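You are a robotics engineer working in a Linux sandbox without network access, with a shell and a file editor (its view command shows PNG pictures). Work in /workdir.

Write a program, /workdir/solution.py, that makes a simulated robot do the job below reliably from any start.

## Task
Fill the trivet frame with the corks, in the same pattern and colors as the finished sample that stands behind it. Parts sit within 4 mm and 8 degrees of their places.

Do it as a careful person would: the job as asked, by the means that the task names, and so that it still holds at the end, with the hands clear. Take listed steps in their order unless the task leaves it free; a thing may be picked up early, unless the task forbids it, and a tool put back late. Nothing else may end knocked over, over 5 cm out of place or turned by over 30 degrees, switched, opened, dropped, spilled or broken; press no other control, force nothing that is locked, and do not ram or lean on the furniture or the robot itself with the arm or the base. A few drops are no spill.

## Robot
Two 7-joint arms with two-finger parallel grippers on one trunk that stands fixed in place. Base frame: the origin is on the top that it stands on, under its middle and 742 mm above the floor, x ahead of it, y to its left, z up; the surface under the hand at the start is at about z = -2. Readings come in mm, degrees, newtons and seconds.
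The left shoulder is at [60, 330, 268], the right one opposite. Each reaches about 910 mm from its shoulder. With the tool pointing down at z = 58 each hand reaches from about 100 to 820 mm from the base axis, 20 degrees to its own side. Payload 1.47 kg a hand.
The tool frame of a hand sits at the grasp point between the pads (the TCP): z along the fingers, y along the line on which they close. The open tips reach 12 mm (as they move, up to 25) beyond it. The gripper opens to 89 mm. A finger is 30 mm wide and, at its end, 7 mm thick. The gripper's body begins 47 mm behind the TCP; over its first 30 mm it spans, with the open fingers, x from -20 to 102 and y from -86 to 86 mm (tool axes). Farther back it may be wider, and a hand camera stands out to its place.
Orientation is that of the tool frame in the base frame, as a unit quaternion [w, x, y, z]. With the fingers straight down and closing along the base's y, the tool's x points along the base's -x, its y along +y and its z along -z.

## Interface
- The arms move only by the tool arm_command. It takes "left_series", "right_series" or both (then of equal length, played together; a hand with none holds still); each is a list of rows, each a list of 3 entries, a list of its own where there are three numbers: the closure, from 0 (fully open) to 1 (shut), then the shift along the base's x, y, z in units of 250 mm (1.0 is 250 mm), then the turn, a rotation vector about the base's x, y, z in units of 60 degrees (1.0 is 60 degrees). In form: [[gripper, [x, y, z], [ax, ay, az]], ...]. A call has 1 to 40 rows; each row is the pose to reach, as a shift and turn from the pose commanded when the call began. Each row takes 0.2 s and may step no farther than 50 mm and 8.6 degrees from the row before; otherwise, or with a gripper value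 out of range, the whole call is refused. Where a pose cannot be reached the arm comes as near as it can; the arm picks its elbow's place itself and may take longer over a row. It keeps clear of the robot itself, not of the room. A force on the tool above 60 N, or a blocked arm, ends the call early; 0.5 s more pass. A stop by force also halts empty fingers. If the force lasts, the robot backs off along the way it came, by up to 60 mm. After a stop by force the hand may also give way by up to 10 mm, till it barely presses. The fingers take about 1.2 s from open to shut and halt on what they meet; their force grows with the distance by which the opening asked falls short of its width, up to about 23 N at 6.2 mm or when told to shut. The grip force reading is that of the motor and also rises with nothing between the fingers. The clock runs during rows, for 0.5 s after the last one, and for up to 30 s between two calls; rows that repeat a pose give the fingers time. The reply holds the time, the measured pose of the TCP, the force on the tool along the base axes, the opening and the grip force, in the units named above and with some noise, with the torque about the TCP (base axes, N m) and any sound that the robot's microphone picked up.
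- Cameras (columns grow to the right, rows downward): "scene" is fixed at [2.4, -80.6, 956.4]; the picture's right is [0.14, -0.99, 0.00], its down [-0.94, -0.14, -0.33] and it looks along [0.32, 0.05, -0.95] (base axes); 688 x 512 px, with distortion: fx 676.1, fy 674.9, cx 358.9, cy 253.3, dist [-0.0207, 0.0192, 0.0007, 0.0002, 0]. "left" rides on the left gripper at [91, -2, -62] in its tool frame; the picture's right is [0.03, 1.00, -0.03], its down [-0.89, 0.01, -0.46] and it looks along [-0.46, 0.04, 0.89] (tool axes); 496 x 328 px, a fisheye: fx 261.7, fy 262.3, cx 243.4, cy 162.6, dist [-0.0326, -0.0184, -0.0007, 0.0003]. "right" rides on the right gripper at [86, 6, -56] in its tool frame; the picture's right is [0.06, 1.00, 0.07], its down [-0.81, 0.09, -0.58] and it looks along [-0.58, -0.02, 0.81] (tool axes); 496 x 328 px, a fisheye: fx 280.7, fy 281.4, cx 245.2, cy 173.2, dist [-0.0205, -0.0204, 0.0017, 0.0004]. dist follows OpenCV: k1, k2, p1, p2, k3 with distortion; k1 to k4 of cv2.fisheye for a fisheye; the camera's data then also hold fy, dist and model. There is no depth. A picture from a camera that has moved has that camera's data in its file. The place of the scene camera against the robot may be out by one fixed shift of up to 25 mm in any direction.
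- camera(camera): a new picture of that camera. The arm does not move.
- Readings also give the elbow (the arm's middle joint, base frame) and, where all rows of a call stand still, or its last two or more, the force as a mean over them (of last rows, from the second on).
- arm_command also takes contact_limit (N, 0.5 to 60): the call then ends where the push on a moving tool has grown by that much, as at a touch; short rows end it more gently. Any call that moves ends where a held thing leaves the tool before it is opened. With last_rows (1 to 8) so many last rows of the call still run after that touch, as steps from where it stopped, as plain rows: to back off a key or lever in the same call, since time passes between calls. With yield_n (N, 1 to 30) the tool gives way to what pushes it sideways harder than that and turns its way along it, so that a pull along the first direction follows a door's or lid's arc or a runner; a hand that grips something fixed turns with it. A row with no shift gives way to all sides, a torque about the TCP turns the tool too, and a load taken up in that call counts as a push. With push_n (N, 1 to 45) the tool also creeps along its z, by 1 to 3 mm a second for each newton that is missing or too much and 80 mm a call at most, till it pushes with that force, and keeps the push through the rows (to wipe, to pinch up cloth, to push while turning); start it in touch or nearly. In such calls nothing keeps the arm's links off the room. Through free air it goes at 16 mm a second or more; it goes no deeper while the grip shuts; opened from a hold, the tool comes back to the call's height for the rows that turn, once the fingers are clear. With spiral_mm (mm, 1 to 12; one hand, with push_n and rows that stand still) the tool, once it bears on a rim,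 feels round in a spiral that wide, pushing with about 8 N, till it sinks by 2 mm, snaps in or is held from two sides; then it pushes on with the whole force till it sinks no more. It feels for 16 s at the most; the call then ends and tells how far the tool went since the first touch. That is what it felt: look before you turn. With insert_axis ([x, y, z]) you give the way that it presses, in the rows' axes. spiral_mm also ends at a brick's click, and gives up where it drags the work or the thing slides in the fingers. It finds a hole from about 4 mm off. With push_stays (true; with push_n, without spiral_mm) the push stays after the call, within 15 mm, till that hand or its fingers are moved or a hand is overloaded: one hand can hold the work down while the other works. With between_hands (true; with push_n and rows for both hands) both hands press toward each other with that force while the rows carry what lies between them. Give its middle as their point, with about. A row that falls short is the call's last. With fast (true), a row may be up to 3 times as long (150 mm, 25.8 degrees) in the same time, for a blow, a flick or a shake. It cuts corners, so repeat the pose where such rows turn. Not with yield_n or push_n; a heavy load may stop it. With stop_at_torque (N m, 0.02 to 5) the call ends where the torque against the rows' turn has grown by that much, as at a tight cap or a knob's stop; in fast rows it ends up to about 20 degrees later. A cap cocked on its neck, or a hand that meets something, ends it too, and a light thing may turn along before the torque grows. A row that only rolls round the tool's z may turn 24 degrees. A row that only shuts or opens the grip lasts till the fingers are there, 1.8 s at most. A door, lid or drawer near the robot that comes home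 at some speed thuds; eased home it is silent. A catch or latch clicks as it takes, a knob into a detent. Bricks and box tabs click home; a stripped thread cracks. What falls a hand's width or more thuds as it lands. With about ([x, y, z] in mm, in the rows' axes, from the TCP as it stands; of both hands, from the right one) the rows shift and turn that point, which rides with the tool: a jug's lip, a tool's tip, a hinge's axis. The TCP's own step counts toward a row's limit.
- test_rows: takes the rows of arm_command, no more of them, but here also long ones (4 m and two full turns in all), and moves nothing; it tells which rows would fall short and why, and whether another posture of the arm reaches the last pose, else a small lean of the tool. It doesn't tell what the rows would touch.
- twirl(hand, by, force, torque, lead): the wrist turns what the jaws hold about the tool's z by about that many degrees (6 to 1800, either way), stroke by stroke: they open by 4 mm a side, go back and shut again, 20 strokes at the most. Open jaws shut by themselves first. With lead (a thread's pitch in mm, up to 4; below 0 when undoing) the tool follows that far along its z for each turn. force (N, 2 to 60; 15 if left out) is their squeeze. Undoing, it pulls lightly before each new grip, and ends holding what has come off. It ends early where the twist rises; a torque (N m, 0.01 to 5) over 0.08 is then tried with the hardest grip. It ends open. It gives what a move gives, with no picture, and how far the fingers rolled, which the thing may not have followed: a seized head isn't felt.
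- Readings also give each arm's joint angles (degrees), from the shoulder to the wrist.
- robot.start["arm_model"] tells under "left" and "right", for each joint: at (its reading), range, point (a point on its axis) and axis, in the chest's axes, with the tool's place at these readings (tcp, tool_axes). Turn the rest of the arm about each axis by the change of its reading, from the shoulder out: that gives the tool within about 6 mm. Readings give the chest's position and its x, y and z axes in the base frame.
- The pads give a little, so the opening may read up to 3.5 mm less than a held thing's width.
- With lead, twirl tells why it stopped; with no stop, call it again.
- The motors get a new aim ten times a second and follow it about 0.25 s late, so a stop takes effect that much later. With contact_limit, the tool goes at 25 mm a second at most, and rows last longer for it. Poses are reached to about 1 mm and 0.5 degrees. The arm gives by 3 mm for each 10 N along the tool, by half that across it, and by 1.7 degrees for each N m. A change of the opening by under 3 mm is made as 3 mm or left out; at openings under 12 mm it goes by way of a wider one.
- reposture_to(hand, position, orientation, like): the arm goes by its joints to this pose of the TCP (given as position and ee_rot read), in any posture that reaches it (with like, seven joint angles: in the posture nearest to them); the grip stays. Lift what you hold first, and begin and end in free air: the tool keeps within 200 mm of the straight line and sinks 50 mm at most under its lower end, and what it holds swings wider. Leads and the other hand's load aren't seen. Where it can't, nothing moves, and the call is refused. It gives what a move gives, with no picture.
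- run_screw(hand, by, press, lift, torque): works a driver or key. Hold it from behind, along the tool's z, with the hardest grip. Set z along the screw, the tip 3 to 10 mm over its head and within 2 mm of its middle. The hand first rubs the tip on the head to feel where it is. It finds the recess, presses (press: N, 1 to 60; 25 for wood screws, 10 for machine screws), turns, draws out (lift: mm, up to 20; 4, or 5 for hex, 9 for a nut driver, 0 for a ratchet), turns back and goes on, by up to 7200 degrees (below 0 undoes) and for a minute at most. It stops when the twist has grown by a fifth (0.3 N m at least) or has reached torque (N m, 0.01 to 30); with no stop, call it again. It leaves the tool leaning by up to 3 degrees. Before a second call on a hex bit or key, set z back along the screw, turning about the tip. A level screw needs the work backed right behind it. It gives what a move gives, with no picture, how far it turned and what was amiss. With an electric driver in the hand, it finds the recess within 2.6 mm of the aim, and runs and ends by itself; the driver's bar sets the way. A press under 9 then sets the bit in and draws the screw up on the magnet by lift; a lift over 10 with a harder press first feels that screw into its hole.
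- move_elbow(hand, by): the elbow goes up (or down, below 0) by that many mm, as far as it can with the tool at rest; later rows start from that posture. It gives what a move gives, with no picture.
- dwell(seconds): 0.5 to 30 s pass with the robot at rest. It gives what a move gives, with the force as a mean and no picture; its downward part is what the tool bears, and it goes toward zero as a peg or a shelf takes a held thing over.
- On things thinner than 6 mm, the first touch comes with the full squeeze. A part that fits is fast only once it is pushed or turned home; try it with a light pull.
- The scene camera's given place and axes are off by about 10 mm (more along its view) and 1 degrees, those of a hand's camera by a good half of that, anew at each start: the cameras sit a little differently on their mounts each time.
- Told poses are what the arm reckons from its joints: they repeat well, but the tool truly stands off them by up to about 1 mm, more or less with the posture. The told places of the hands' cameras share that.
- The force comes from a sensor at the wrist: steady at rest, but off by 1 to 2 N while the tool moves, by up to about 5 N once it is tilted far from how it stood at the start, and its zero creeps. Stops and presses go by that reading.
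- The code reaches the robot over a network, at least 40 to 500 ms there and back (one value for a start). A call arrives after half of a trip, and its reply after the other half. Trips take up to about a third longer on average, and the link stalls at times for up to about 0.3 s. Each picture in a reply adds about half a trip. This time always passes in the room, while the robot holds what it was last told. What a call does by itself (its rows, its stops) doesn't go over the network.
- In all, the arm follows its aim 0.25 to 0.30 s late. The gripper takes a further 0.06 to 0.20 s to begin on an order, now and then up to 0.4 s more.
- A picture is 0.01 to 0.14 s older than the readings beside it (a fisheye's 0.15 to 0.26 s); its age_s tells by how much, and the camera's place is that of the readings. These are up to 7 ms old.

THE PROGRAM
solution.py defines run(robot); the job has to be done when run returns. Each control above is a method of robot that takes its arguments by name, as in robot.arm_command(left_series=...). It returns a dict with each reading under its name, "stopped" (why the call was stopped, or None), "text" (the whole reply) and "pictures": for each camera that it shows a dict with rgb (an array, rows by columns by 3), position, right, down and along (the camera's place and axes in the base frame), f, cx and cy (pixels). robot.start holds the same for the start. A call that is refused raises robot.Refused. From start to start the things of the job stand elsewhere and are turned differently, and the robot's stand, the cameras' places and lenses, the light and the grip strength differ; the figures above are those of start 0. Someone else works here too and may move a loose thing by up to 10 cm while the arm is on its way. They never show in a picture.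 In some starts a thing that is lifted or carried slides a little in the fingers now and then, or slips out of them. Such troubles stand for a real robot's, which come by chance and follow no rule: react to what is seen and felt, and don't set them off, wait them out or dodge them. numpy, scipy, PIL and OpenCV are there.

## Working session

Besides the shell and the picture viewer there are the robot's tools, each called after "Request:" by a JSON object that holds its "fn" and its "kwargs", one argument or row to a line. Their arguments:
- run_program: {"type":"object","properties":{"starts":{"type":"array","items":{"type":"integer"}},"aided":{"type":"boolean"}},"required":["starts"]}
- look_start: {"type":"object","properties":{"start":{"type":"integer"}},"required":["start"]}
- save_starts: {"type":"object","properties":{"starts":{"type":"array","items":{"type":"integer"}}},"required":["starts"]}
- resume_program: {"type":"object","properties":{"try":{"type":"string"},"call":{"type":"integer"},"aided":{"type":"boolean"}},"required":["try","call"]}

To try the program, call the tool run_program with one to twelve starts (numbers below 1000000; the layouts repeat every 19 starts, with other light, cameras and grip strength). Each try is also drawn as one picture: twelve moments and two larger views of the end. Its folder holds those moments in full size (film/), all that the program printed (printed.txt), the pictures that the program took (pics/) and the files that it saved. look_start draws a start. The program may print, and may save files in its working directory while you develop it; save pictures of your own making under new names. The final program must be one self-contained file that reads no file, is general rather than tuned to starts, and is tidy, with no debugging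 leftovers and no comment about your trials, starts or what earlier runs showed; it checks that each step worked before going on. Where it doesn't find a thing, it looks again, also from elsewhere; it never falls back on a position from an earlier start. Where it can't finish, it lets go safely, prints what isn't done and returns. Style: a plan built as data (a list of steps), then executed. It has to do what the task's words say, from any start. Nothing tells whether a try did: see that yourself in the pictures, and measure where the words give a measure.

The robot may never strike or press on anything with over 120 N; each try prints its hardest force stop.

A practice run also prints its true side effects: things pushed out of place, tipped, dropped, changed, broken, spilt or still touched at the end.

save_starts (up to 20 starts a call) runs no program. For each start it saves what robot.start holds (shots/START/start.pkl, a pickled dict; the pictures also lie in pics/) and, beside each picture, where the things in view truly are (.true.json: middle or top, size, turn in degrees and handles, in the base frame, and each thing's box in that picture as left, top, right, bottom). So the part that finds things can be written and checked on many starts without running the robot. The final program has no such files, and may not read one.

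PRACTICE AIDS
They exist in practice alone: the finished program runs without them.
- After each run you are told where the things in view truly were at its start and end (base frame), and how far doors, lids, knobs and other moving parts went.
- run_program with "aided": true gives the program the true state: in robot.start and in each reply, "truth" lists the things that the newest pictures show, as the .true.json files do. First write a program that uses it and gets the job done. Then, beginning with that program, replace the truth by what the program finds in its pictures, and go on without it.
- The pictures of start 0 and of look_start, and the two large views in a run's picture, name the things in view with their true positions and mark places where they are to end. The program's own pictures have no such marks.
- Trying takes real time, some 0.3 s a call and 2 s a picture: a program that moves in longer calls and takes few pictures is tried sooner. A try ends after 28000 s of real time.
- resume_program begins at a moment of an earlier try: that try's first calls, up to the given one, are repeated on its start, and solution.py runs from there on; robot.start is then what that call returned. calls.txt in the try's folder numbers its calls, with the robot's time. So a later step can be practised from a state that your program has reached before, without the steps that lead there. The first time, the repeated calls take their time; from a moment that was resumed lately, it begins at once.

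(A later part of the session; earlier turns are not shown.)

```bash
cd /workdir; cat dev/src/f_sample.py dev/src/g_cell.py dev/src/h_look.py
```

```text
# ---------------------------------------------------------------- the sample

SAMPLE_SLOPE, SAMPLE_MIDDLE = 60.0, 120.0


@dataclass
class Sample:
    """The finished trivet on its stand; x runs up its face and y along the rail it stands on.

    pattern tells for each cell whether its corks are stained and whether they lie along y."""
    position: np.ndarray
    yaw: float
    scale: float
    pattern: dict = None

    def at(self, points):
        face = Pose(self.position, turn(self.yaw * Z) @ turn(-SAMPLE_SLOPE * Y))
        return placed(face, self.scale * points)

    def top(self, points, grow=0.0):
        """The height of the sample and its stand under these points; -inf beside them."""
        local, grow = (points - self.position) @ turn(self.yaw * Z) / self.scale, grow / self.scale
        depth, side = local[..., 0], np.abs(local[..., 1])
        height = np.interp(depth + grow, [-45, 40], [-75, 78])
        over = (side < FRAME_HALF + grow) & (depth > -58 - grow) & (depth < 115 + grow)
        return np.where(over, self.position[2] + self.scale * height, -np.inf)


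def read_sample(view, frame):
    """Find the sample behind the frame; its pattern stays None unless every cell reads clearly."""
    smooth = cv2.GaussianBlur(view.rgb, (0, 0), 1.5)
    stained = np.clip((staining(smooth) - 0.05) / 0.15, 0, 1)
    plain = np.clip((warmth(smooth) - 0.12) / 0.12, 0, 1) * (1 - stained)
    kinds = np.where(view.usable[..., None] > 0, np.dstack([stained, plain]), np.float32(0.4))
    middles = PITCH * np.pad(CELLS, ((0, 0), (0, 1)))
    inside = (middles[:, None, None] + lattice([-18, 0, 18], [-18, 0, 18])).reshape(-1, 3)
    rim = np.array([(INNER_HALF + 4) * out + place * np.cross(Z, out)
                    for out in (X, Y, -X, -Y) for place in np.linspace(-66, 66, 9)])

    def match(places, yaw):
        points = places[:, None] + Sample(np.zeros(3), yaw, frame.scale).at(np.vstack([inside, rim]))
        seen = sample(kinds, view.project(points))
        cells = seen[:, :len(inside)].reshape(len(places), 9, -1, 2).mean(2)
        return (cells * (2.0, 1.0)).max(-1).sum(-1) + 3 * seen[:, len(inside):, 1].mean(1)

    height = frame.table + SAMPLE_MIDDLE * frame.scale
    places = lattice(frame.position[0] + np.arange(130, 440, 7), frame.position[1] + np.arange(-280, 280, 7), height)
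    places, yaws = places.reshape(-1, 3), np.arange(-50, 51, 10.0)
    matches = np.array([match(places, yaw) for yaw in yaws])
    yaw, place = np.unravel_index(matches.argmax(), matches.shape)
    position, yaw = places[place], yaws[yaw]
    for step in (3.0, 2.0, 1.0):
        places = position + step * lattice(*[np.arange(-2, 3)] * 3).reshape(-1, 3)
        yaws = yaw + step * np.arange(-2, 3)
        matches = np.array([match(places, yaw) for yaw in yaws]) - 1e-3 * (places[:, 2] - height) ** 2
        yaw, place = np.unravel_index(matches.argmax(), matches.shape)
        position, yaw = places[place], yaws[yaw]

    found = Sample(position, yaw, frame.scale)
    steps = np.arange(-14, 15, 2.0)
    points = found.at(middles[:, None, None] + lattice(steps, steps))
    shares = sample(kinds, view.project(points)).mean((1, 2))
    brightness = np.log(view.colours(points)[..., 0] + 12)
    grooves = np.array([profile[:, np.abs(steps) > 7].mean(1) - profile[:, np.abs(steps) < 5].min(1)
                        for profile in (brightness.mean(2), brightness.mean(1))])
    if shares.max(1).min() > 0.7 and np.abs(grooves[0] - grooves[1]).min() > 0.05:
        found.pattern = {cell: (bool(share[0] > share[1]), bool(groove[0] > groove[1]))
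                         for cell, share, groove in zip(CELLS, shares, grooves.T)}
    return found


# ---------------------------------------------------------------- moving about the table

PARK_HEIGHT = 520.0
TALLEST_THING = 325.0
OVER_THE_KIT = 37.0
LEEWAY = 70.0
MAST = np.array([55.0, 0.0, 0.0])
DIRECTIONS = np.array([turn(yaw * Z) @ X for yaw in range(0, 360, 15)])


class Bench:
    """What is known of the table, and how the arms get about over it."""

    def __init__(self, robot):
        self.arms = [Arm(robot, "left"), Arm(robot, "right")]
        self.out = list(self.arms)
        self.frame = self.sample = self.grip = None
        self.table = 0.0
        self.fence = np.full(len(DIRECTIONS), -1000.0)  # encloses the ground on which nothing tall stands
        self.slots, self.filled = [], set()
        self.loose, self.vacated, self.boards, self.failures = [], [], [], []

    def fence_in(self, points):
        self.fence = np.maximum(self.fence, (points.reshape(-1, 3) @ DIRECTIONS.T).max(0))

    def arms_for(self, place):
        """The arms, first the one that has this place most nearly at an easy distance."""
        return sorted(self.arms, key=lambda arm: abs(distance(place[:2], arm.shoulder[:2]) - 350) - 150 * (arm in self.out))

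    def obstacles(self, near, but=None):
        """Points on the corks and on the frame around a place."""
        corks = [cork for cork in [*self.loose, *map(self.frame.cork_in, self.filled)]
                 if cork is not but and distance(cork.position, near) < 80]
        ground = near + lattice(np.arange(-45, 45, 1.5), np.arange(-45, 45, 1.5)).reshape(-1, 3)
        ground[:, 2] = self.frame.top(ground)
        return np.vstack([ground[ground[:, 2] > self.frame.position[2]], *[cork.surface() for cork in corks]])

    def skyline(self, points):
        """The height of the tall things under these points."""
        top = np.full(points.shape[:-1], self.table + OVER_THE_KIT)
        for foot, radius, height in [(MAST, 80, 130), (0 * MAST, 60, 900)] + [(arm.shoulder, 70, 350) for arm in self.arms]:
            top[np.linalg.norm((points - foot)[..., :2], axis=-1) < radius] = height
        if self.sample:
            return np.maximum(top, self.sample.top(points, 12.0))
        if self.frame:
            return np.maximum(top, np.where(points[..., 0] > self.frame.position[0] + 130, 200.0, top))
        return top

    def body_headroom(self, pose, opening):
        points = placed(pose, hand_outline(opening))
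        return float(np.min(points[:, 2] - self.skyline(points)))

    def headroom(self, pose, opening):
        """How far the hand, with its cork if it holds one, stays over everything below it."""
        reach = tip_reach(opening) + 18.0 * bool(self.grip)
        tips = placed(pose, lattice([-15, 15], [-opening / 2 - 7, opening / 2 + 7], reach))
        highest = max([cork.position[2] + 15 for cork in self.loose], default=self.table)
        return min(self.body_headroom(pose, opening), np.min(tips[..., 2] - np.maximum(self.skyline(tips), highest)))

    def exposure(self, pose, opening):
        """How far the hand sticks out over ground on which something tall may stand."""
        points = placed(pose, np.vstack([hand_outline(opening), tip_reach(opening) * Z]))
        return float(np.max(points[points[:, 2] < self.table + TALLEST_THING] @ DIRECTIONS.T - self.fence, initial=0.0))

    def park(self, arm):
        """Fold an arm up, high over its own side."""
        if arm not in self.out:
            return
        side = np.sign(arm.shoulder[1])
        aside = max(side * arm.shoulder[1], side * self.frame.position[1] + 200 if self.frame else 0)
        goal = Pose(np.array([arm.shoulder[0] + 260, side * aside, PARK_HEIGHT]), pointing_down(0.0))
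        self.go(arm, goal)
        self.out.remove(arm)

    def travel(self, arm, goal):
        """Take a hand to a pose, with the other arm out of its way."""
        for other in self.arms:
            if other is not arm:
                self.park(other)
        self.out = [arm]
        self.go(arm, goal)

    def go(self, arm, goal):
        """Take the lowest clear way to a pose; a cork is carried at a gentle pace."""
        ends = arm.aim, goal
        needed = min(12.0, *[self.headroom(pose, arm.opening) for pose in ends]) - 3
        allowed = max(LEEWAY, *[self.exposure(pose, arm.opening) for pose in ends]) + 10

        def clear(path):
            return all(self.headroom(pose, arm.opening) >= needed and self.exposure(pose, arm.opening) <= allowed
                       for pose in path)

        def require(arrived):
            if not arrived:
                raise Setback(f"the {arm.side} arm was stopped on its way")

        straight = line(*ends, 20.0)
        if len(straight) <= 2 and clear(straight) and arm.follow(arm.joints, straight) is not None:
            return require(arm.play(straight))
        lowest = min(pose.position[2] for pose in ends)
        for rise in (0, 20, 45, 80, 130, 200, 280):
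            start, end = (shifted(pose, max(0, lowest + rise - pose.position[2]) * Z) for pose in ends)
            up, down = (line(a, b, 20.0) if apart(a, b) > 0.01 else [] for a, b in ((arm.aim, start), (end, goal)))
            first, last = arm.follow(arm.joints, up), arm.posture(end)
            if first is None or last is None or arm.follow(last, down) is None:
                continue
            for lag in (1, 3, 0.4) if self.grip else ():
                arc = [start, *arm.arc(first, last, lag), end]
                path = up + [pose for a, b in zip(arc, arc[1:]) for pose in line(a, b, 30.0)] + down
                if clear(arc) and arm.follow(arm.joints, path) is not None:
                    return require(arm.play(path))
            if clear([start, *arm.arc(first, last), end]):
                return require(arm.play(up) and arm.swing(end, last) and arm.play(down))
        raise Setback(f"the {arm.side} arm has no clear way there")

    def look_at(self, arm, target, yaws, gap):
        """A picture of target from gap away, with the camera on the side of one of the yaws; or None."""
        sideways = unit(np.cross(Z, target - arm.shoulder))
        for yaw, lean in itertools.product(yaws, (0, 10, 20, 30, -15, -30, 40)):
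            pose = backed(Pose(target, turn(lean * sideways) @ pointing_down(yaw)), gap)
            safe = self.headroom(pose, arm.opening) > 12 and self.exposure(pose, arm.opening) <= LEEWAY
            if safe and arm.posture(pose) is not None:
                try:
                    self.travel(arm, pose)
                except Setback as setback:
                    print(setback)
                    return None
                return arm.look()
        return None


# ---------------------------------------------------------------- finding things

OVERVIEW_GAP = 350.0
ANY_SCALE = np.arange(0.84, 1.17, 0.04)
SUPPORTED = 0.65


def best_frame(view, guesses, filled=(), corks=()):
    """The best supported fit to these guesses, or None."""
    fits = [fit_frame(view, guess, filled, corks) for guess in guesses]
    return max((fit for fit in fits if fit.support > SUPPORTED), key=lambda fit: fit.support, default=None)


def adopt_frame(bench, frame):
    bench.frame = replace(frame, rotation=turn(frame.yaw * Z))
    bench.fence_in(frame.at(lattice([-FRAME_HALF, FRAME_HALF], [-FRAME_HALF, FRAME_HALF])))


def find_frame(bench):
    """Look down from high up, from one place after the other, until the empty frame shows."""
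    for x, y, yaw in [(400, 60, 0), (400, -100, 0), (330, 200, 0), (350, 0, 180), (500, 250, 0), (500, -250, 0)]:
        target = np.array([x, y, 0.0])
        view = bench.look_at(bench.arms_for(target)[0], target, [yaw], OVERVIEW_GAP)
        frame = view and best_frame(view, spot_frame(view, target + FLOOR_HEIGHT * Z, 280, ANY_SCALE))
        if frame:
            return adopt_frame(bench, frame)
    raise GiveUp("the frame was not found")


def calibrate(bench, arm):
    """Find how a hand's camera sits, by looking at the frame from all sides and then feeling its rim."""
    for _ in range(4):
        arm.set_fingers(FULL_OPENING)
        views, sightings = [], []
        for roll, gap in [(-120, 150), (-120, 80), (0, 150), (0, 90), (120, 80), (120, 150)]:
            middle = bench.frame.position
            view = bench.look_at(arm, middle, [heading(middle - arm.shoulder) + roll], gap)
            seen = view and best_frame(view, spot_frame(view, middle, 110, ANY_SCALE))
            if seen:
                views.append(view)
                sightings.append(fit_frame(view, turned_like(seen, bench.frame.yaw), stiffness=np.zeros(6)))
                if distance(seen.position[:2], middle[:2]) > 30:
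                    adopt_frame(bench, sightings[-1])
                    views, sightings = views[-1:], sightings[-1:]
        if len(views) >= 5:
            mount, frame, disagreement = solve_mount(views, sightings)
            if disagreement < 2.0 and feel_height(bench, arm, mount, frame):
                return face_long_rails(bench, views, sightings)
        print(f"the {arm.side} camera's sightings of the frame disagree; looking again")
    raise GiveUp(f"the {arm.side} camera could not be calibrated")


def feel_height(bench, arm, mount, frame):
    """Settle the one thing that looking leaves open, the camera's height, by a light touch of the rim."""
    adopt_frame(bench, frame)
    arm.set_fingers(CORK_LENGTH * frame.scale)
    touches = [Pose(frame.at((FRAME_HALF - 6) * out + RIM_HEIGHT * Z) + tip_reach(arm.opening) * Z,
                    pointing_down(heading(frame.rotation @ -out))) for out in (X, Y, -X, -Y)]
    touches = [pose for pose in touches
               if bench.body_headroom(pose, arm.opening) > 10 and arm.can_go(backed(pose, 60), pose)]
    touch = min(touches, key=lambda pose: apart(pose, arm.aim), default=None)
    if touch is None:
        return False
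    bench.travel(arm, backed(touch, 60))
    if not arm.move(backed(touch, 25), guard=2.0) or arm.move(backed(touch, -25), 1.3, guard=2.0):
        return False
    error = touch.position[2] - arm.pose.position[2]
    arm.move(backed(arm.aim, 60))
    view = arm.look()
    mount = mount - np.r_[error * Z @ view.camera.rotation, 0, 0, 0]
    frame = replace(frame, position=frame.position - error * Z)
    seen = best_frame(View(view.picture, mount, view.tool, view.opening), [frame])
    if not seen or distance(seen.position, frame.position) > 5:
        return False
    arm.mount, bench.table = mount, frame.table
    adopt_frame(bench, frame)
    return True


def face_long_rails(bench, views, sightings):
    """Describe the frame with its long rails along y, as those of the sample are."""
    evidence = [value for view, frame in zip(views, sightings) for value in long_rail_evidence(view, frame)]
    if abs(sum(evidence)) > 0.02 * len(evidence):
        yaw = wrap(bench.frame.yaw + 90 * (sum(evidence) > 0), 180)
    else:
        yaw = 0.0
    adopt_frame(bench, turned_like(bench.frame, yaw))


def sight_frame(bench, view, held=()):
    """Bring the frame's place up to date from a picture. False if it does not show there."""
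    guess = replace(bench.frame, position=bench.frame.position + (bench.table - bench.frame.table) * Z)
    corks = [*bench.loose, *held]
    frame = fit_frame(view, guess, bench.filled, corks, stiffness=(0, 0, 5, 100, 100, 0))
    if frame.support < 0.8:
        guesses = [spot for spot in spot_frame(view, guess.position, 130, [guess.scale], bench.filled)]
        frame = best_frame(view, [frame] + [turned_like(spot, guess.yaw) for spot in guesses], bench.filled, corks)
    if frame is None or abs(frame.table - bench.table) > 4:
        return False
    adopt_frame(bench, frame)
    return True


def read_pattern(bench):
    """Read the colours and directions off the sample and lay out the frame's slots after them."""
    for ahead, aside, gap in [(120, 0, 340), (170, 0, 350), (120, 90, 350), (120, -90, 350), (60, 0, 380)]:
        target = bench.frame.position + (ahead, aside, 0)
        for arm in bench.arms_for(target):
            view = bench.look_at(arm, target, [180, 160, 200], gap)
            found = view and read_sample(view, bench.frame)
            if found and found.pattern:
                bench.sample = found
                bench.slots = [Slot(cell, half, *kind) for cell, kind in found.pattern.items() for half in (-1, 1)]
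                return
    raise GiveUp("the sample's pattern could not be read")


def note_corks(bench, found):
    """Add corks to the loose ones; where they clash with older sightings, the likelier stay."""
    older = [replace(cork, likeness=min(cork.likeness, CERTAIN)) for cork in bench.loose]
    bench.loose = distinct(found + older)
    for cork in bench.loose:
        if cork.likeness > CERTAIN:
            bench.fence_in(cork.surface())


def corks_on_table(bench, view):
    def wanted(places):
        beside = ~bench.frame.covers(places, 5.0) & np.isinf(bench.sample.top(places))
        return beside & (np.linalg.norm(places - bench.frame.position, axis=-1) < 650)

    found = find_corks(view, bench.table + 16 * bench.frame.scale, bench.frame.scale, wanted)
    return [cork for cork in found if wanted(cork.position) and cork.position[2] > bench.table]


def flat_patches(bench, views):
    """The rectangles (middle, long direction, length, width) of what lies flat and has the kit's colours."""
    step = 5.0
    ground = lattice(np.arange(-40, 800, step), bench.frame.position[1] + np.arange(-620, 620, step), bench.table + 10)
    shown = np.array([view.shows(ground) for view in views])
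    coloured = np.array([kit_coloured(view.colours(ground)) for view in views]) & shown
    flat = (coloured.sum(0) > 0.7 * shown.sum(0)) & ~bench.frame.covers(ground, 12) & np.isinf(bench.sample.top(ground, 8))
    labels, count = ndimage.label(ndimage.binary_opening(flat))
    patches = []
    for label in range(1, count + 1):
        points = ground[labels == label]
        middle, sides, yaw = cv2.minAreaRect(points[:, :2].astype(np.float32))
        length, width = max(sides) + step, min(sides) + step
        if length < 380:
            patches.append(Patch(np.append(middle, points[0, 2]), turn((yaw + 90 * (sides[1] > sides[0])) * Z),
                                 length, width, len(points) * step ** 2 / (length * width)))
    return sorted(patches, key=lambda patch: distance(patch.position, bench.frame.position))


Patch = namedtuple("Patch", "position rotation length width fullness")


def lacking(bench, stained):
    """How many more corks of a colour the open slots need than are known to lie about."""
    return (sum(slot.stained == stained for slot in bench.slots if slot not in bench.filled)
            - sum(cork.stained == stained for cork in bench.loose))


def survey(bench):
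    """Find the loose corks: first from high up, then close by over everything flat that may hold some."""
    views = []
    for arm in bench.arms_for(bench.frame.position):
        arm.set_fingers(FULL_OPENING)
        y = bench.frame.position[1] + 170 * np.sign(arm.shoulder[1])
        for x, yaws in [(340, [180, 160, 200]), (470, [0])]:
            views += filter(None, [bench.look_at(arm, np.array([x, y, bench.table]), yaws, OVERVIEW_GAP)])
    for view in views:
        note_corks(bench, corks_on_table(bench, view))
    patches = flat_patches(bench, views)
    boards = [patch for patch in patches if patch.width > 100 and patch.fullness > 0.75][:2]
    for board in boards:
        bench.fence_in(placed(board, lattice([-0.5, 0.5], [-0.5, 0.5]) * (board.length, board.width, 0)))
    for patch in boards + [patch for patch in patches if patch.width <= 100]:
        if patch.width <= 100 and max(lacking(bench, False), lacking(bench, True)) <= 0:
            break
        count = int(patch.length / 100) + 1
        for place in (np.arange(count) + 0.5) / count - 0.5:
            look_closely(bench, placed(patch, place * patch.length * X), heading(patch.rotation[:, 0]) + 180 * (place > 0))


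def look_closely(bench, target, yaw):
    for gap in (125, 200, OVERVIEW_GAP):
        arm = min(bench.arms, key=lambda arm: distance(arm.shoulder, target))
        view = bench.look_at(arm, target, yaw + np.array([0, 180, 90, -90]), gap)
        if view:
            return note_corks(bench, corks_on_table(bench, view))


def misfit(bench, cork, slot):
    """How far a cork is from lying in a slot, as a share of what is allowed."""
    meant = bench.frame.cork_in(slot)
    angle = np.degrees(np.arcsin(min(1.0, np.linalg.norm(np.cross(cork.axis, meant.axis)))))
    return max(distance(cork.position, meant.position) / 3.2, angle / 6.5) + 100 * (cork.stained != slot.stained)


def check_cell(bench, view, cell):
    """See which of a cell's slots hold their corks; whatever else lies there counts as loose."""
    frame = bench.frame
    slots = [slot for slot in bench.slots if slot.cell == cell]

    def within(places):
        return np.abs(seen_from(frame, places)[..., :2] / frame.scale - np.multiply(cell, PITCH)).max(-1) < PITCH / 2

    found = [fit_cork(view, frame.cork_in(slot), (1.5, 1.5, 3.0, 4.0, 5.0)) for slot in slots]
    for height in (14, 24, 33):
        found += find_corks(view, frame.at(height * Z)[2], frame.scale, within)
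    found = [cork for cork in distinct(found) if within(cork.position)]
    bench.filled -= set(slots)
    bench.filled |= {slot for slot in slots if any(misfit(bench, cork, slot) < 1 for cork in found)}
    bench.loose = [cork for cork in bench.loose if not within(cork.position)]
    bench.loose += [cork for cork in found if not any(cork.overlaps(frame.cork_in(slot)) for slot in bench.filled)]
    debug("check", cell, [(np.round(seen_from(frame, c.position) - seen_from(frame, frame.cork_in(min(slots, key=lambda s: misfit(bench, c, s))).position), 1), round(c.likeness, 1), round(min(misfit(bench, c, s) for s in slots), 2)) for c in found], round(frame.support, 2))
```

```bash
cd /workdir; cat dev/src/i_hand.py dev/src/j_job.py; cat dev/rec.py dev/h.py dev/build.sh
```

```text
# ---------------------------------------------------------------- handling corks

GRIP_DEPTH = 7.0
HOVER = 52.0
LEANS = (0, 10, -10, 20, -20, 30, -30, 40, -40)
HIGHEST_FALL = 7.0

Grip = namedtuple("Grip", "arm cork pose width opening by_ends")


def hand_rotation(closing_line, lean):
    """Fingers as nearly down as they can be while closing along this line, then leant about it."""
    camera_side = unit(np.cross(Z, closing_line))
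    return np.array([camera_side, closing_line, np.cross(camera_side, closing_line)]).T @ turn(lean * Y)


def awkwardness(bench, arm, pose, opening):
    """A cost for working in this pose: leaning, sticking out, being far from the last pose or having failed."""
    if bench.body_headroom(pose, opening) < 3:
        return np.inf
    lean = np.degrees(np.arccos(min(1.0, -pose.rotation[2, 2])))
    roll = abs(wrap(heading(pose.position - arm.shoulder) - heading(pose.rotation[:, 0])))
    failed = sum(4.0 * (apart(pose, other) < 12) + 1.5 * (distance(pose.position, other.position) < 25)
                 for other in bench.failures)
    return (lean / 8 + max(0.0, bench.exposure(pose, opening) - 45) / 8 + max(0.0, roll - 140) / 20
            + apart(pose, arm.aim) / 200 + failed)


def grips(bench, arm, cork, by_ends):
    """The ways in which the fingers get at a cork, by its ends or its sides, each with a cost."""
    upright = abs(cork.axis[2]) > 0.7
    if by_ends and upright:
        return
    level = unit(cork.axis * (1, 1, abs(cork.axis[2]) > 0.07))
    lines = [level] if by_ends else DIRECTIONS[:12:2] if upright else [unit(np.cross(Z, level))]
    width = (CORK_LENGTH if by_ends else 2 * CORK_RADIUS) * cork.scale
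    depth = tip_reach(width) + (CORK_RADIUS * cork.scale - GRIP_DEPTH if by_ends else -3.0)
    obstacles = bench.obstacles(cork.position, but=cork)
    for closing_line, sense, lean in itertools.product(lines, (1, -1), LEANS):
        rotation = hand_rotation(sense * closing_line, lean)
        centred = Pose(cork.position - depth * rotation[:, 2], rotation)
        cost = awkwardness(bench, arm, centred, width + 12)
        for shift, spare in itertools.product((0, 5, -5), (12, 6)) if cost < np.inf else ():
            pose = shifted(centred, shift * rotation[:, 0])
            lowest = placed(pose, lattice([-15, 15], [0], tip_reach(width)))[..., 2].min()
            room = min(finger_clearance(pose, width, width + spare, obstacles),
                       lowest - cork.position[2] + CORK_RADIUS * cork.scale)
            if room > 0.5:
                yield (cost + abs(shift) / 4 + (12 - spare) / 4 + max(0.0, 3 - room),
                       Grip(arm, cork, pose, width, width + spare, by_ends))


def best_grip(options):
    """The cheapest of these grips that the arm can reach, or None."""
    for _, grip in sorted(options, key=lambda option: option[0]):
        if grip.arm.can_go(backed(grip.pose, HOVER), grip.pose):
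            return grip
    return None


def pick(bench, planned):
    """Hover over a cork, see exactly how it lies now, and take it up."""
    arm = planned.arm
    bench.failures.append(planned.pose)
    arm.set_fingers(planned.opening)
    bench.travel(arm, backed(planned.pose, HOVER))
    view = arm.look()
    bench.loose = [cork for cork in bench.loose if not cork.overlaps(planned.cork)]
    note_corks(bench, [fit_cork(view, planned.cork), *corks_on_table(bench, view)])
    options = [(cost, grip) for cork in bench.loose if cork.likeness > CERTAIN and cork.stained == planned.cork.stained
               and distance(cork.position, planned.cork.position) < 15
               for cost, grip in grips(bench, arm, cork, planned.by_ends) if apart(grip.pose, planned.pose) < 30]
    bench.failures.pop()
    grip = best_grip((cost - 4.0 * (apart(grip.pose, planned.pose) < 12), grip) for cost, grip in options)
    bench.failures.append(planned.pose)
    if grip is None:
        raise Setback("the cork does not lie as expected")
    debug("pick", arm.side, grip.cork.position, round(grip.cork.likeness, 1), "moved", grip.cork.position - planned.cork.position, "z", grip.pose.rotation[:, 2], grip.by_ends, seen_from(grip.pose, grip.cork.position), round(grip.opening))
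    arm.set_fingers(grip.opening)
    if not (arm.move(backed(grip.pose, 16), guard=3.0) and arm.move(grip.pose, 2.0, guard=2.5)):
        raise Setback("the fingers met something on their way down")
    arm.set_fingers(grip.width - 8)
    if abs(arm.width - grip.width) > 3.5:
        arm.set_fingers(grip.opening)
        raise Setback(f"the fingers did not close on the cork as expected")
    bench.grip = grip
    bench.loose.remove(grip.cork)
    bench.failures.pop()
    if not arm.move(shifted(grip.pose, 32 * Z), 8.0):
        raise Setback("the cork did not come up")
    if grip.by_ends and not bench.frame.covers(grip.cork.position, 40) and abs(grip.cork.axis[2]) < 0.07:
        bench.vacated.append(grip.cork)


def release_pose(bench, arm, slot, held):
    """The best pose for letting go, into a slot, a cork held at this place in the tool frame; or None."""
    meant = bench.frame.cork_in(slot)
    length, obstacles = CORK_LENGTH * meant.scale, bench.obstacles(meant.position)
    options = []
    for sense, lean in itertools.product((1, -1), (0, 7, -7, 14, -14, 21, -21, 28, -28)):
        rotation = hand_rotation(sense * meant.axis, lean)
        for fall in np.arange(0.3, HIGHEST_FALL + max(0, tip_reach(length) + 4 - held[2]), 0.5):
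            pose = Pose(meant.position + fall * Z - rotation @ held, rotation)
            if finger_clearance(pose, length - 2, length + 4, obstacles) > 0.5:
                options.append((fall + awkwardness(bench, arm, pose, length), pose))
                break
    for cost, pose in sorted(options, key=lambda option: option[0]):
        if cost < np.inf and arm.can_go(shifted(pose, 45 * Z), pose):
            return pose
    return None


def see_held(bench, view, held):
    """Where the cork sits in the tool frame now; it may have slid in the fingers."""
    guess = replace(bench.grip.cork, position=placed(view.tool, held), axis=view.tool.rotation[:, 1])
    cork = max((fit_cork(view, guess, (1.0, slide, slide, 2.0, 2.0)) for slide in (2.0, 6.0)), key=lambda fit: fit.likeness)
    if cork.likeness < LIKELY:
        raise Setback("the cork does not show between the fingers")
    return cork


def seat(bench, slot):
    """Lower the held cork into a slot, let it go and see how it lies."""
    grip, arm = bench.grip, bench.grip.arm
    held = seen_from(grip.pose, grip.cork.position)

    def aim():
        pose = release_pose(bench, arm, slot, held)
        if pose is None:
            raise Setback("the slot cannot be reached")
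        return pose

    def height():
        return placed(arm.pose, held)[2] - bench.frame.cork_in(slot).position[2]

    goal, touches = aim(), 0
    for _ in range(8):
        if distance(goal.position[:2], arm.aim.position[:2]) > 4 or apart(goal, arm.aim) > 45:
            if height() < 25:
                arm.move(shifted(arm.aim, (28 - height()) * Z), 8.0)
            bench.travel(arm, shifted(goal, 30 * Z))
        view = arm.look()
        cork = see_held(bench, view, held)
        held = seen_from(view.tool, cork.position)
        if not sight_frame(bench, view, [cork]):
            raise Setback("the frame does not show where it was")
        goal = aim()
        debug("seat", slot[:2], "held", held, round(cork.likeness, 1), "frame", bench.frame.position, round(bench.frame.yaw, 1), round(bench.frame.support, 2), "off", seen_from(arm.pose, goal.position), "z", goal.rotation[:, 2])
        if distance(goal.position[:2], arm.aim.position[:2]) > 4 or apart(goal, arm.aim) > 45:
            continue
        if touches:
            arm.move(shifted(arm.aim, 5 * Z))
        arrived = lower(arm, goal, 15 - (height() - arm.pose.position[2] + goal.position[2]))
        debug("  down", arrived, "height", round(height(), 1), "off", seen_from(arm.pose, goal.position))
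        if arm.width < grip.width - 4:
            raise Setback("the cork slipped out")
        touches += 1
        if arrived or height() < 6 or (touches >= 3 and height() < 14):
            break
    else:
        raise Setback("the cork does not go into its slot")
    let_go(bench)
    view = arm.look()
    bench.filled.add(slot)
    if sight_frame(bench, view):
        check_cell(bench, view, slot.cell)


def lower(arm, goal, pause):
    """Go down to a pose until a touch; at the height pause over it, make up for the joints' slack."""
    above = shifted(goal, pause * Z)
    if not arm.move(above, 4.0, guard=2.5):
        return False
    slack = (above.position - arm.pose.position) * (1, 1, 0)
    return arm.move(shifted(goal, slack), 1.5, guard=2.0)


def let_go(bench):
    arm = bench.grip.arm
    arm.set_fingers(bench.grip.width + 4)
    bench.grip = None
    arm.move(backed(arm.aim, 12), 4.0)
    arm.opening = FULL_OPENING
    arm.move(shifted(arm.aim, 35 * Z))


def lay_aside(bench, for_arms=()):
    """Put the held cork down where another has lain, within easy reach of one of these arms if any are named."""
    grip, arm = bench.grip, bench.grip.arm
    held = seen_from(grip.pose, grip.cork.position)
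    options = []
    for place, sense in itertools.product(bench.vacated, (0, 180)):
        taken = any(distance(cork.position, place.position) < 45 for cork in bench.loose)
        if not taken and not bench.frame.covers(place.position, 40):
            level = unit(grip.cork.axis * (1, 1, 0))
            levelled = turn(np.degrees(np.cross(grip.cork.axis, level))) @ grip.pose.rotation
            rotation = turn((heading(place.axis) + sense - heading(level)) * Z) @ levelled
            if grip.by_ends:
                rotation = hand_rotation(rotation[:, 1], 0)
            pose = Pose(place.position - rotation @ held, rotation)
            options.append((awkwardness(bench, arm, pose, grip.width), pose, place))
    for cost, pose, place in sorted(options, key=lambda option: option[0]):
        handy = not for_arms or any(best_grip(grips(bench, other, place, True)) for other in for_arms)
        if cost < np.inf and arm.can_go(shifted(pose, 45 * Z), pose) and handy:
            bench.travel(arm, shifted(pose, 35 * Z))
            lower(arm, pose, 8.0)
            let_go(bench)
            bench.loose.append(replace(place, stained=grip.cork.stained))
            return note_corks(bench, corks_on_table(bench, arm.look()))
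    raise Setback("there is no place to lay the cork aside")


# ---------------------------------------------------------------- the job

Step = namedtuple("Step", "purpose action arguments", defaults=[()])


def bring_cork(bench, slots):
    """Bring a cork to one of a cell's open slots, or to where it can be taken there next."""
    scale, stained = bench.frame.scale, slots[0].stained
    held = (tip_reach(CORK_LENGTH * scale) + CORK_RADIUS * scale - GRIP_DEPTH) * Z
    able = [arm for arm in bench.arms if any(release_pose(bench, arm, slot, held) for slot in slots)]
    if not able:
        raise Setback("neither arm can reach the cell")
    if not any(cork.stained == stained for cork in bench.loose):
        survey(bench)
    corks = [cork for cork in bench.loose if cork.stained == stained]

    def options(arms, by_ends):
        return [(cost + max(0.0, CERTAIN - cork.likeness), grip) for cork in corks for arm in arms
                if np.sign(arm.shoulder[1]) * cork.position[1] > -200
                for cost, grip in grips(bench, arm, cork, by_ends)]

    grip = best_grip(options(able, True))
    if grip:
        slots = [slot for slot in slots if release_pose(bench, grip.arm, slot, held)]
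        pick(bench, grip)
        return seat(bench, min(slots, key=lambda slot: distance(bench.frame.cork_in(slot).position, grip.arm.shoulder)))
    grip = best_grip(options(bench.arms, True) + options(bench.arms, False))
    if not grip:
        raise Setback("no fitting cork can be taken")
    pick(bench, grip)
    lay_aside(bench, able)


def recover(bench):
    for arm in bench.out:
        if bench.grip and arm.width < bench.grip.width - 4:
            bench.grip = None
        if bench.headroom(arm.aim, arm.opening) < 10:
            arm.move(shifted(arm.aim, 40 * Z))
        if bench.grip:
            lay_aside(bench)


def fill_cell(bench, cell):
    for _ in range(8):
        slots = [slot for slot in bench.slots if slot.cell == cell and slot not in bench.filled]
        if not slots:
            return
        try:
            bring_cork(bench, slots)
        except Setback as setback:
            print(f"cell {cell}: {setback}")
            recover(bench)


def withdraw(bench):
    for arm in bench.arms:
        bench.park(arm)


def preparation(bench):
    return [Step("fold the arms away", withdraw),
            Step("find the frame", find_frame),
            *[Step(f"calibrate the {arm.side} camera", calibrate, (arm,)) for arm in bench.arms],
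            Step("read the sample", read_pattern),
            Step("find the corks", survey)]


def filling(bench):
    def order(slot):
        return slot.stained, min(distance(bench.frame.cork_in(slot).position, arm.shoulder) for arm in bench.arms)

    cells = dict.fromkeys(slot.cell for slot in sorted(bench.slots, key=order))
    return [Step(f"fill cell {cell}", fill_cell, (cell,)) for cell in cells]


def execute(bench, plan):
    for step in plan:
        print(step.purpose)
        step.action(bench, *step.arguments)


def run(robot):
    bench = Bench(robot)
    execute(bench, preparation(bench))
    execute(bench, filling(bench))
    withdraw(bench)
    print("filled", len(bench.filled))


class _Rec:
    def __init__(s, robot):
        s._r = robot; s.start = robot.start; s.Refused = robot.Refused; s.log = [('start', {}, dict(robot.start))]
    def __getattr__(s, name):
        def call(**kw):
            try: r = getattr(s._r, name)(**kw)
            except s.Refused as e:
                s.log.append((name, kw, str(e))); print('  #REFUSED', name, e); raise
            s.log.append((name, kw, dict(r)))
            extra = [l[:150] for l in r.get('text', '').split('\n') if not l.startswith(('t:', 'left', 'right', 'chest', 'taken', 'pictures', 'hardest', 'stops so', 'head')) and 'as much as was asked' not in l]
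            if extra: print('  #', name, extra)
            for h in ('left', 'right'):
                if h + '_elbow' in r and (r[h + '_elbow'][2] < 380 or r[h + '_elbow'][0] < -100): print('  # elbow', h, r[h + '_elbow'])
            return r
        return call
_run = run
_views = []
_look = Arm.look
_init = Bench.__init__
def _keep(self, robot):
    global _bench
    _bench = self; _init(self, robot)
Bench.__init__ = _keep
def _state():
    b = _bench; f = b.frame; s = b.sample; ck = lambda cs: [(c.position, c.axis, c.scale, c.stained, c.likeness) for c in cs]
    return dict(frame=f and (f.position, f.rotation, f.scale), sample=s and (s.position, s.yaw, s.scale, s.pattern), table=b.table, fence=b.fence, slots=[tuple(x) for x in b.slots], filled=[tuple(x) for x in b.filled],
                loose=ck(b.loose), vacated=ck(b.vacated), mounts=[a.mount for a in b.arms], holding=bool(b.grip))
def _logged(self):
    import sys
    v = _look(self); f = sys._getframe(1)
    if f.f_code.co_name == 'look_at': f = f.f_back
    _views.append(dict(call=len(self.robot.log) - 1, side=self.side, mount=self.mount.copy(), tool=tuple(self.pose), opening=self.width, tag=f.f_code.co_name, state=_state())); return v
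Arm.look = _logged
def debug(*a): print('   ', *a)
def run(robot):
    import pickle, traceback, builtins
    rec = _Rec(robot)
    np.set_printoptions(precision=1, suppress=True, linewidth=200, legacy='1.25')
    globals()['print'] = lambda *a: builtins.print(f'[{len(rec.log) - 1}]', *a)
    try: _run(rec)
    except Exception: builtins.print(traceback.format_exc())
    finally:
        print('cpu', round(time.process_time()))
        pickle.dump((rec.log, _views), open('log.pkl', 'wb')); builtins.print('\n' * 3000)
import glob,pickle,json,time,sys,os
exec(''.join(open(f).read() for f in sorted(glob.glob('/workdir/dev/src/*.py'))))
np.set_printoptions(precision=2,suppress=True,linewidth=200)
def load(d):
    log,vs=pickle.load(open(d+'/log.pkl','rb')); out=[]
    for v in vs:
        r=log[v['call']][2]; w=View(r['pictures'][v['side']],v['mount'],Pose(*v['tool']),v['opening']); w.tag=v['tag']; w.side=v['side']; w.truth=r.get('truth'); w.call=v['call']; w.extra=v; out.append(w)
    return log,out
def sheet(ims,name,cols=4,z=1):
    ims=[cv2.resize(np.clip(i,0,255).astype(np.uint8),None,fx=z,fy=z,interpolation=cv2.INTER_CUBIC) for i in ims]
    while len(ims)%cols: ims.append(0*ims[0])
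    cv2.imwrite(name,np.vstack([np.hstack(ims[i:i+cols]) for i in range(0,len(ims),cols)])[...,::-1])
def dots(im,px,c=(0,255,0),z=1):
    for p in px.reshape(-1,2):
        x,y=np.round((p+.5)*z-.5).astype(int)
        if 0<=x<im.shape[1] and 0<=y<im.shape[0]: im[y,x]=c
    return im
def label(im,t,p=(3,12),c=(0,255,0)): cv2.putText(im,str(t),tuple(int(x) for x in p),0,.4,c,1); return im
def unproject(v,px,z):
    p=v.picture; K=np.array([[p['f'],0,p['cx']],[0,p['fy'],p['cy']],[0,0,1]]); px=np.array(px,float).reshape(-1,1,2)
    u=(cv2.fisheye.undistortPoints(px,K,np.array(p['dist'])) if p.get('model')=='fisheye' else cv2.undistortPoints(px,K,np.array(p['dist'])))[:,0]
    r=np.c_[u,np.ones(len(u))]@v.camera.rotation.T
    return v.camera.position+r*((z-v.camera.position[2])/r[:,2:])
def dataset():
    out=[]
    for d in pickle.load(open('/workdir/dev/set.pkl','rb')):
        v=View(d['picture'],d['mount'],Pose(*d['tool']),d['opening']); v.run=d['run'][9:]; v.side=d['side']; v.tag=d['tag']; v.frame=Frame(*d['frame'])
        T=list(d['truth'])
        for t in d['seen']:
            if 'cork' in t['name'] and min(distance(np.array(t['centre']),np.array(k['centre'])) for k in T)>5: T.append(t)
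        v.truth=T; out.append(v)
    return out
def draw(im,v,c,col=(0,255,0),z=1):
    px=v.project(cork_strokes(v.camera.position,c.position[None],c.axis[None],c.scale,9))[0,:6]
    for p in px: cv2.polylines(im,[np.round(((p+.5)*z-.5)*16).astype(np.int32)],False,col,1,cv2.LINE_AA,4)
    return im
class FakeRobot:
    def __init__(s,n=0): s.start=pickle.load(open(f'/workdir/shots/{n}/start.pkl','rb'))
def restore(log,v):
    class R: start=dict(log[0][2])
    last=[r for n,k,r in log[:v.call] if isinstance(r,dict) and 'left_position' in r][-1]; R.start.update({k:x for k,x in last.items() if k.startswith(('left','right'))})
    b=Bench(R); s=v.extra['state']; b.frame=s['frame'] and Frame(*s['frame']); b.sample=s['sample'] and Sample(*s['sample']); b.table=s['table']; b.fence=s['fence']
    b.slots=[Slot(*x) for x in s['slots']]; b.filled={Slot(*x) for x in s['filled']}; b.loose=[Cork(*x) for x in s['loose']]; b.vacated=[Cork(*x) for x in s['vacated']]
    for a,m in zip(b.arms,s['mounts']): a.mount=m; a.opening=a.width
    b.out=[a for a in b.arms if a.side==v.side]
    return b
debug=print
#!/bin/sh
cd /workdir; cat dev/src/*.py "$@" > solution.py; python -m pyflakes solution.py 2>/dev/null; python -c "import ast;ast.parse(open('/workdir/solution.py').read())"
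```

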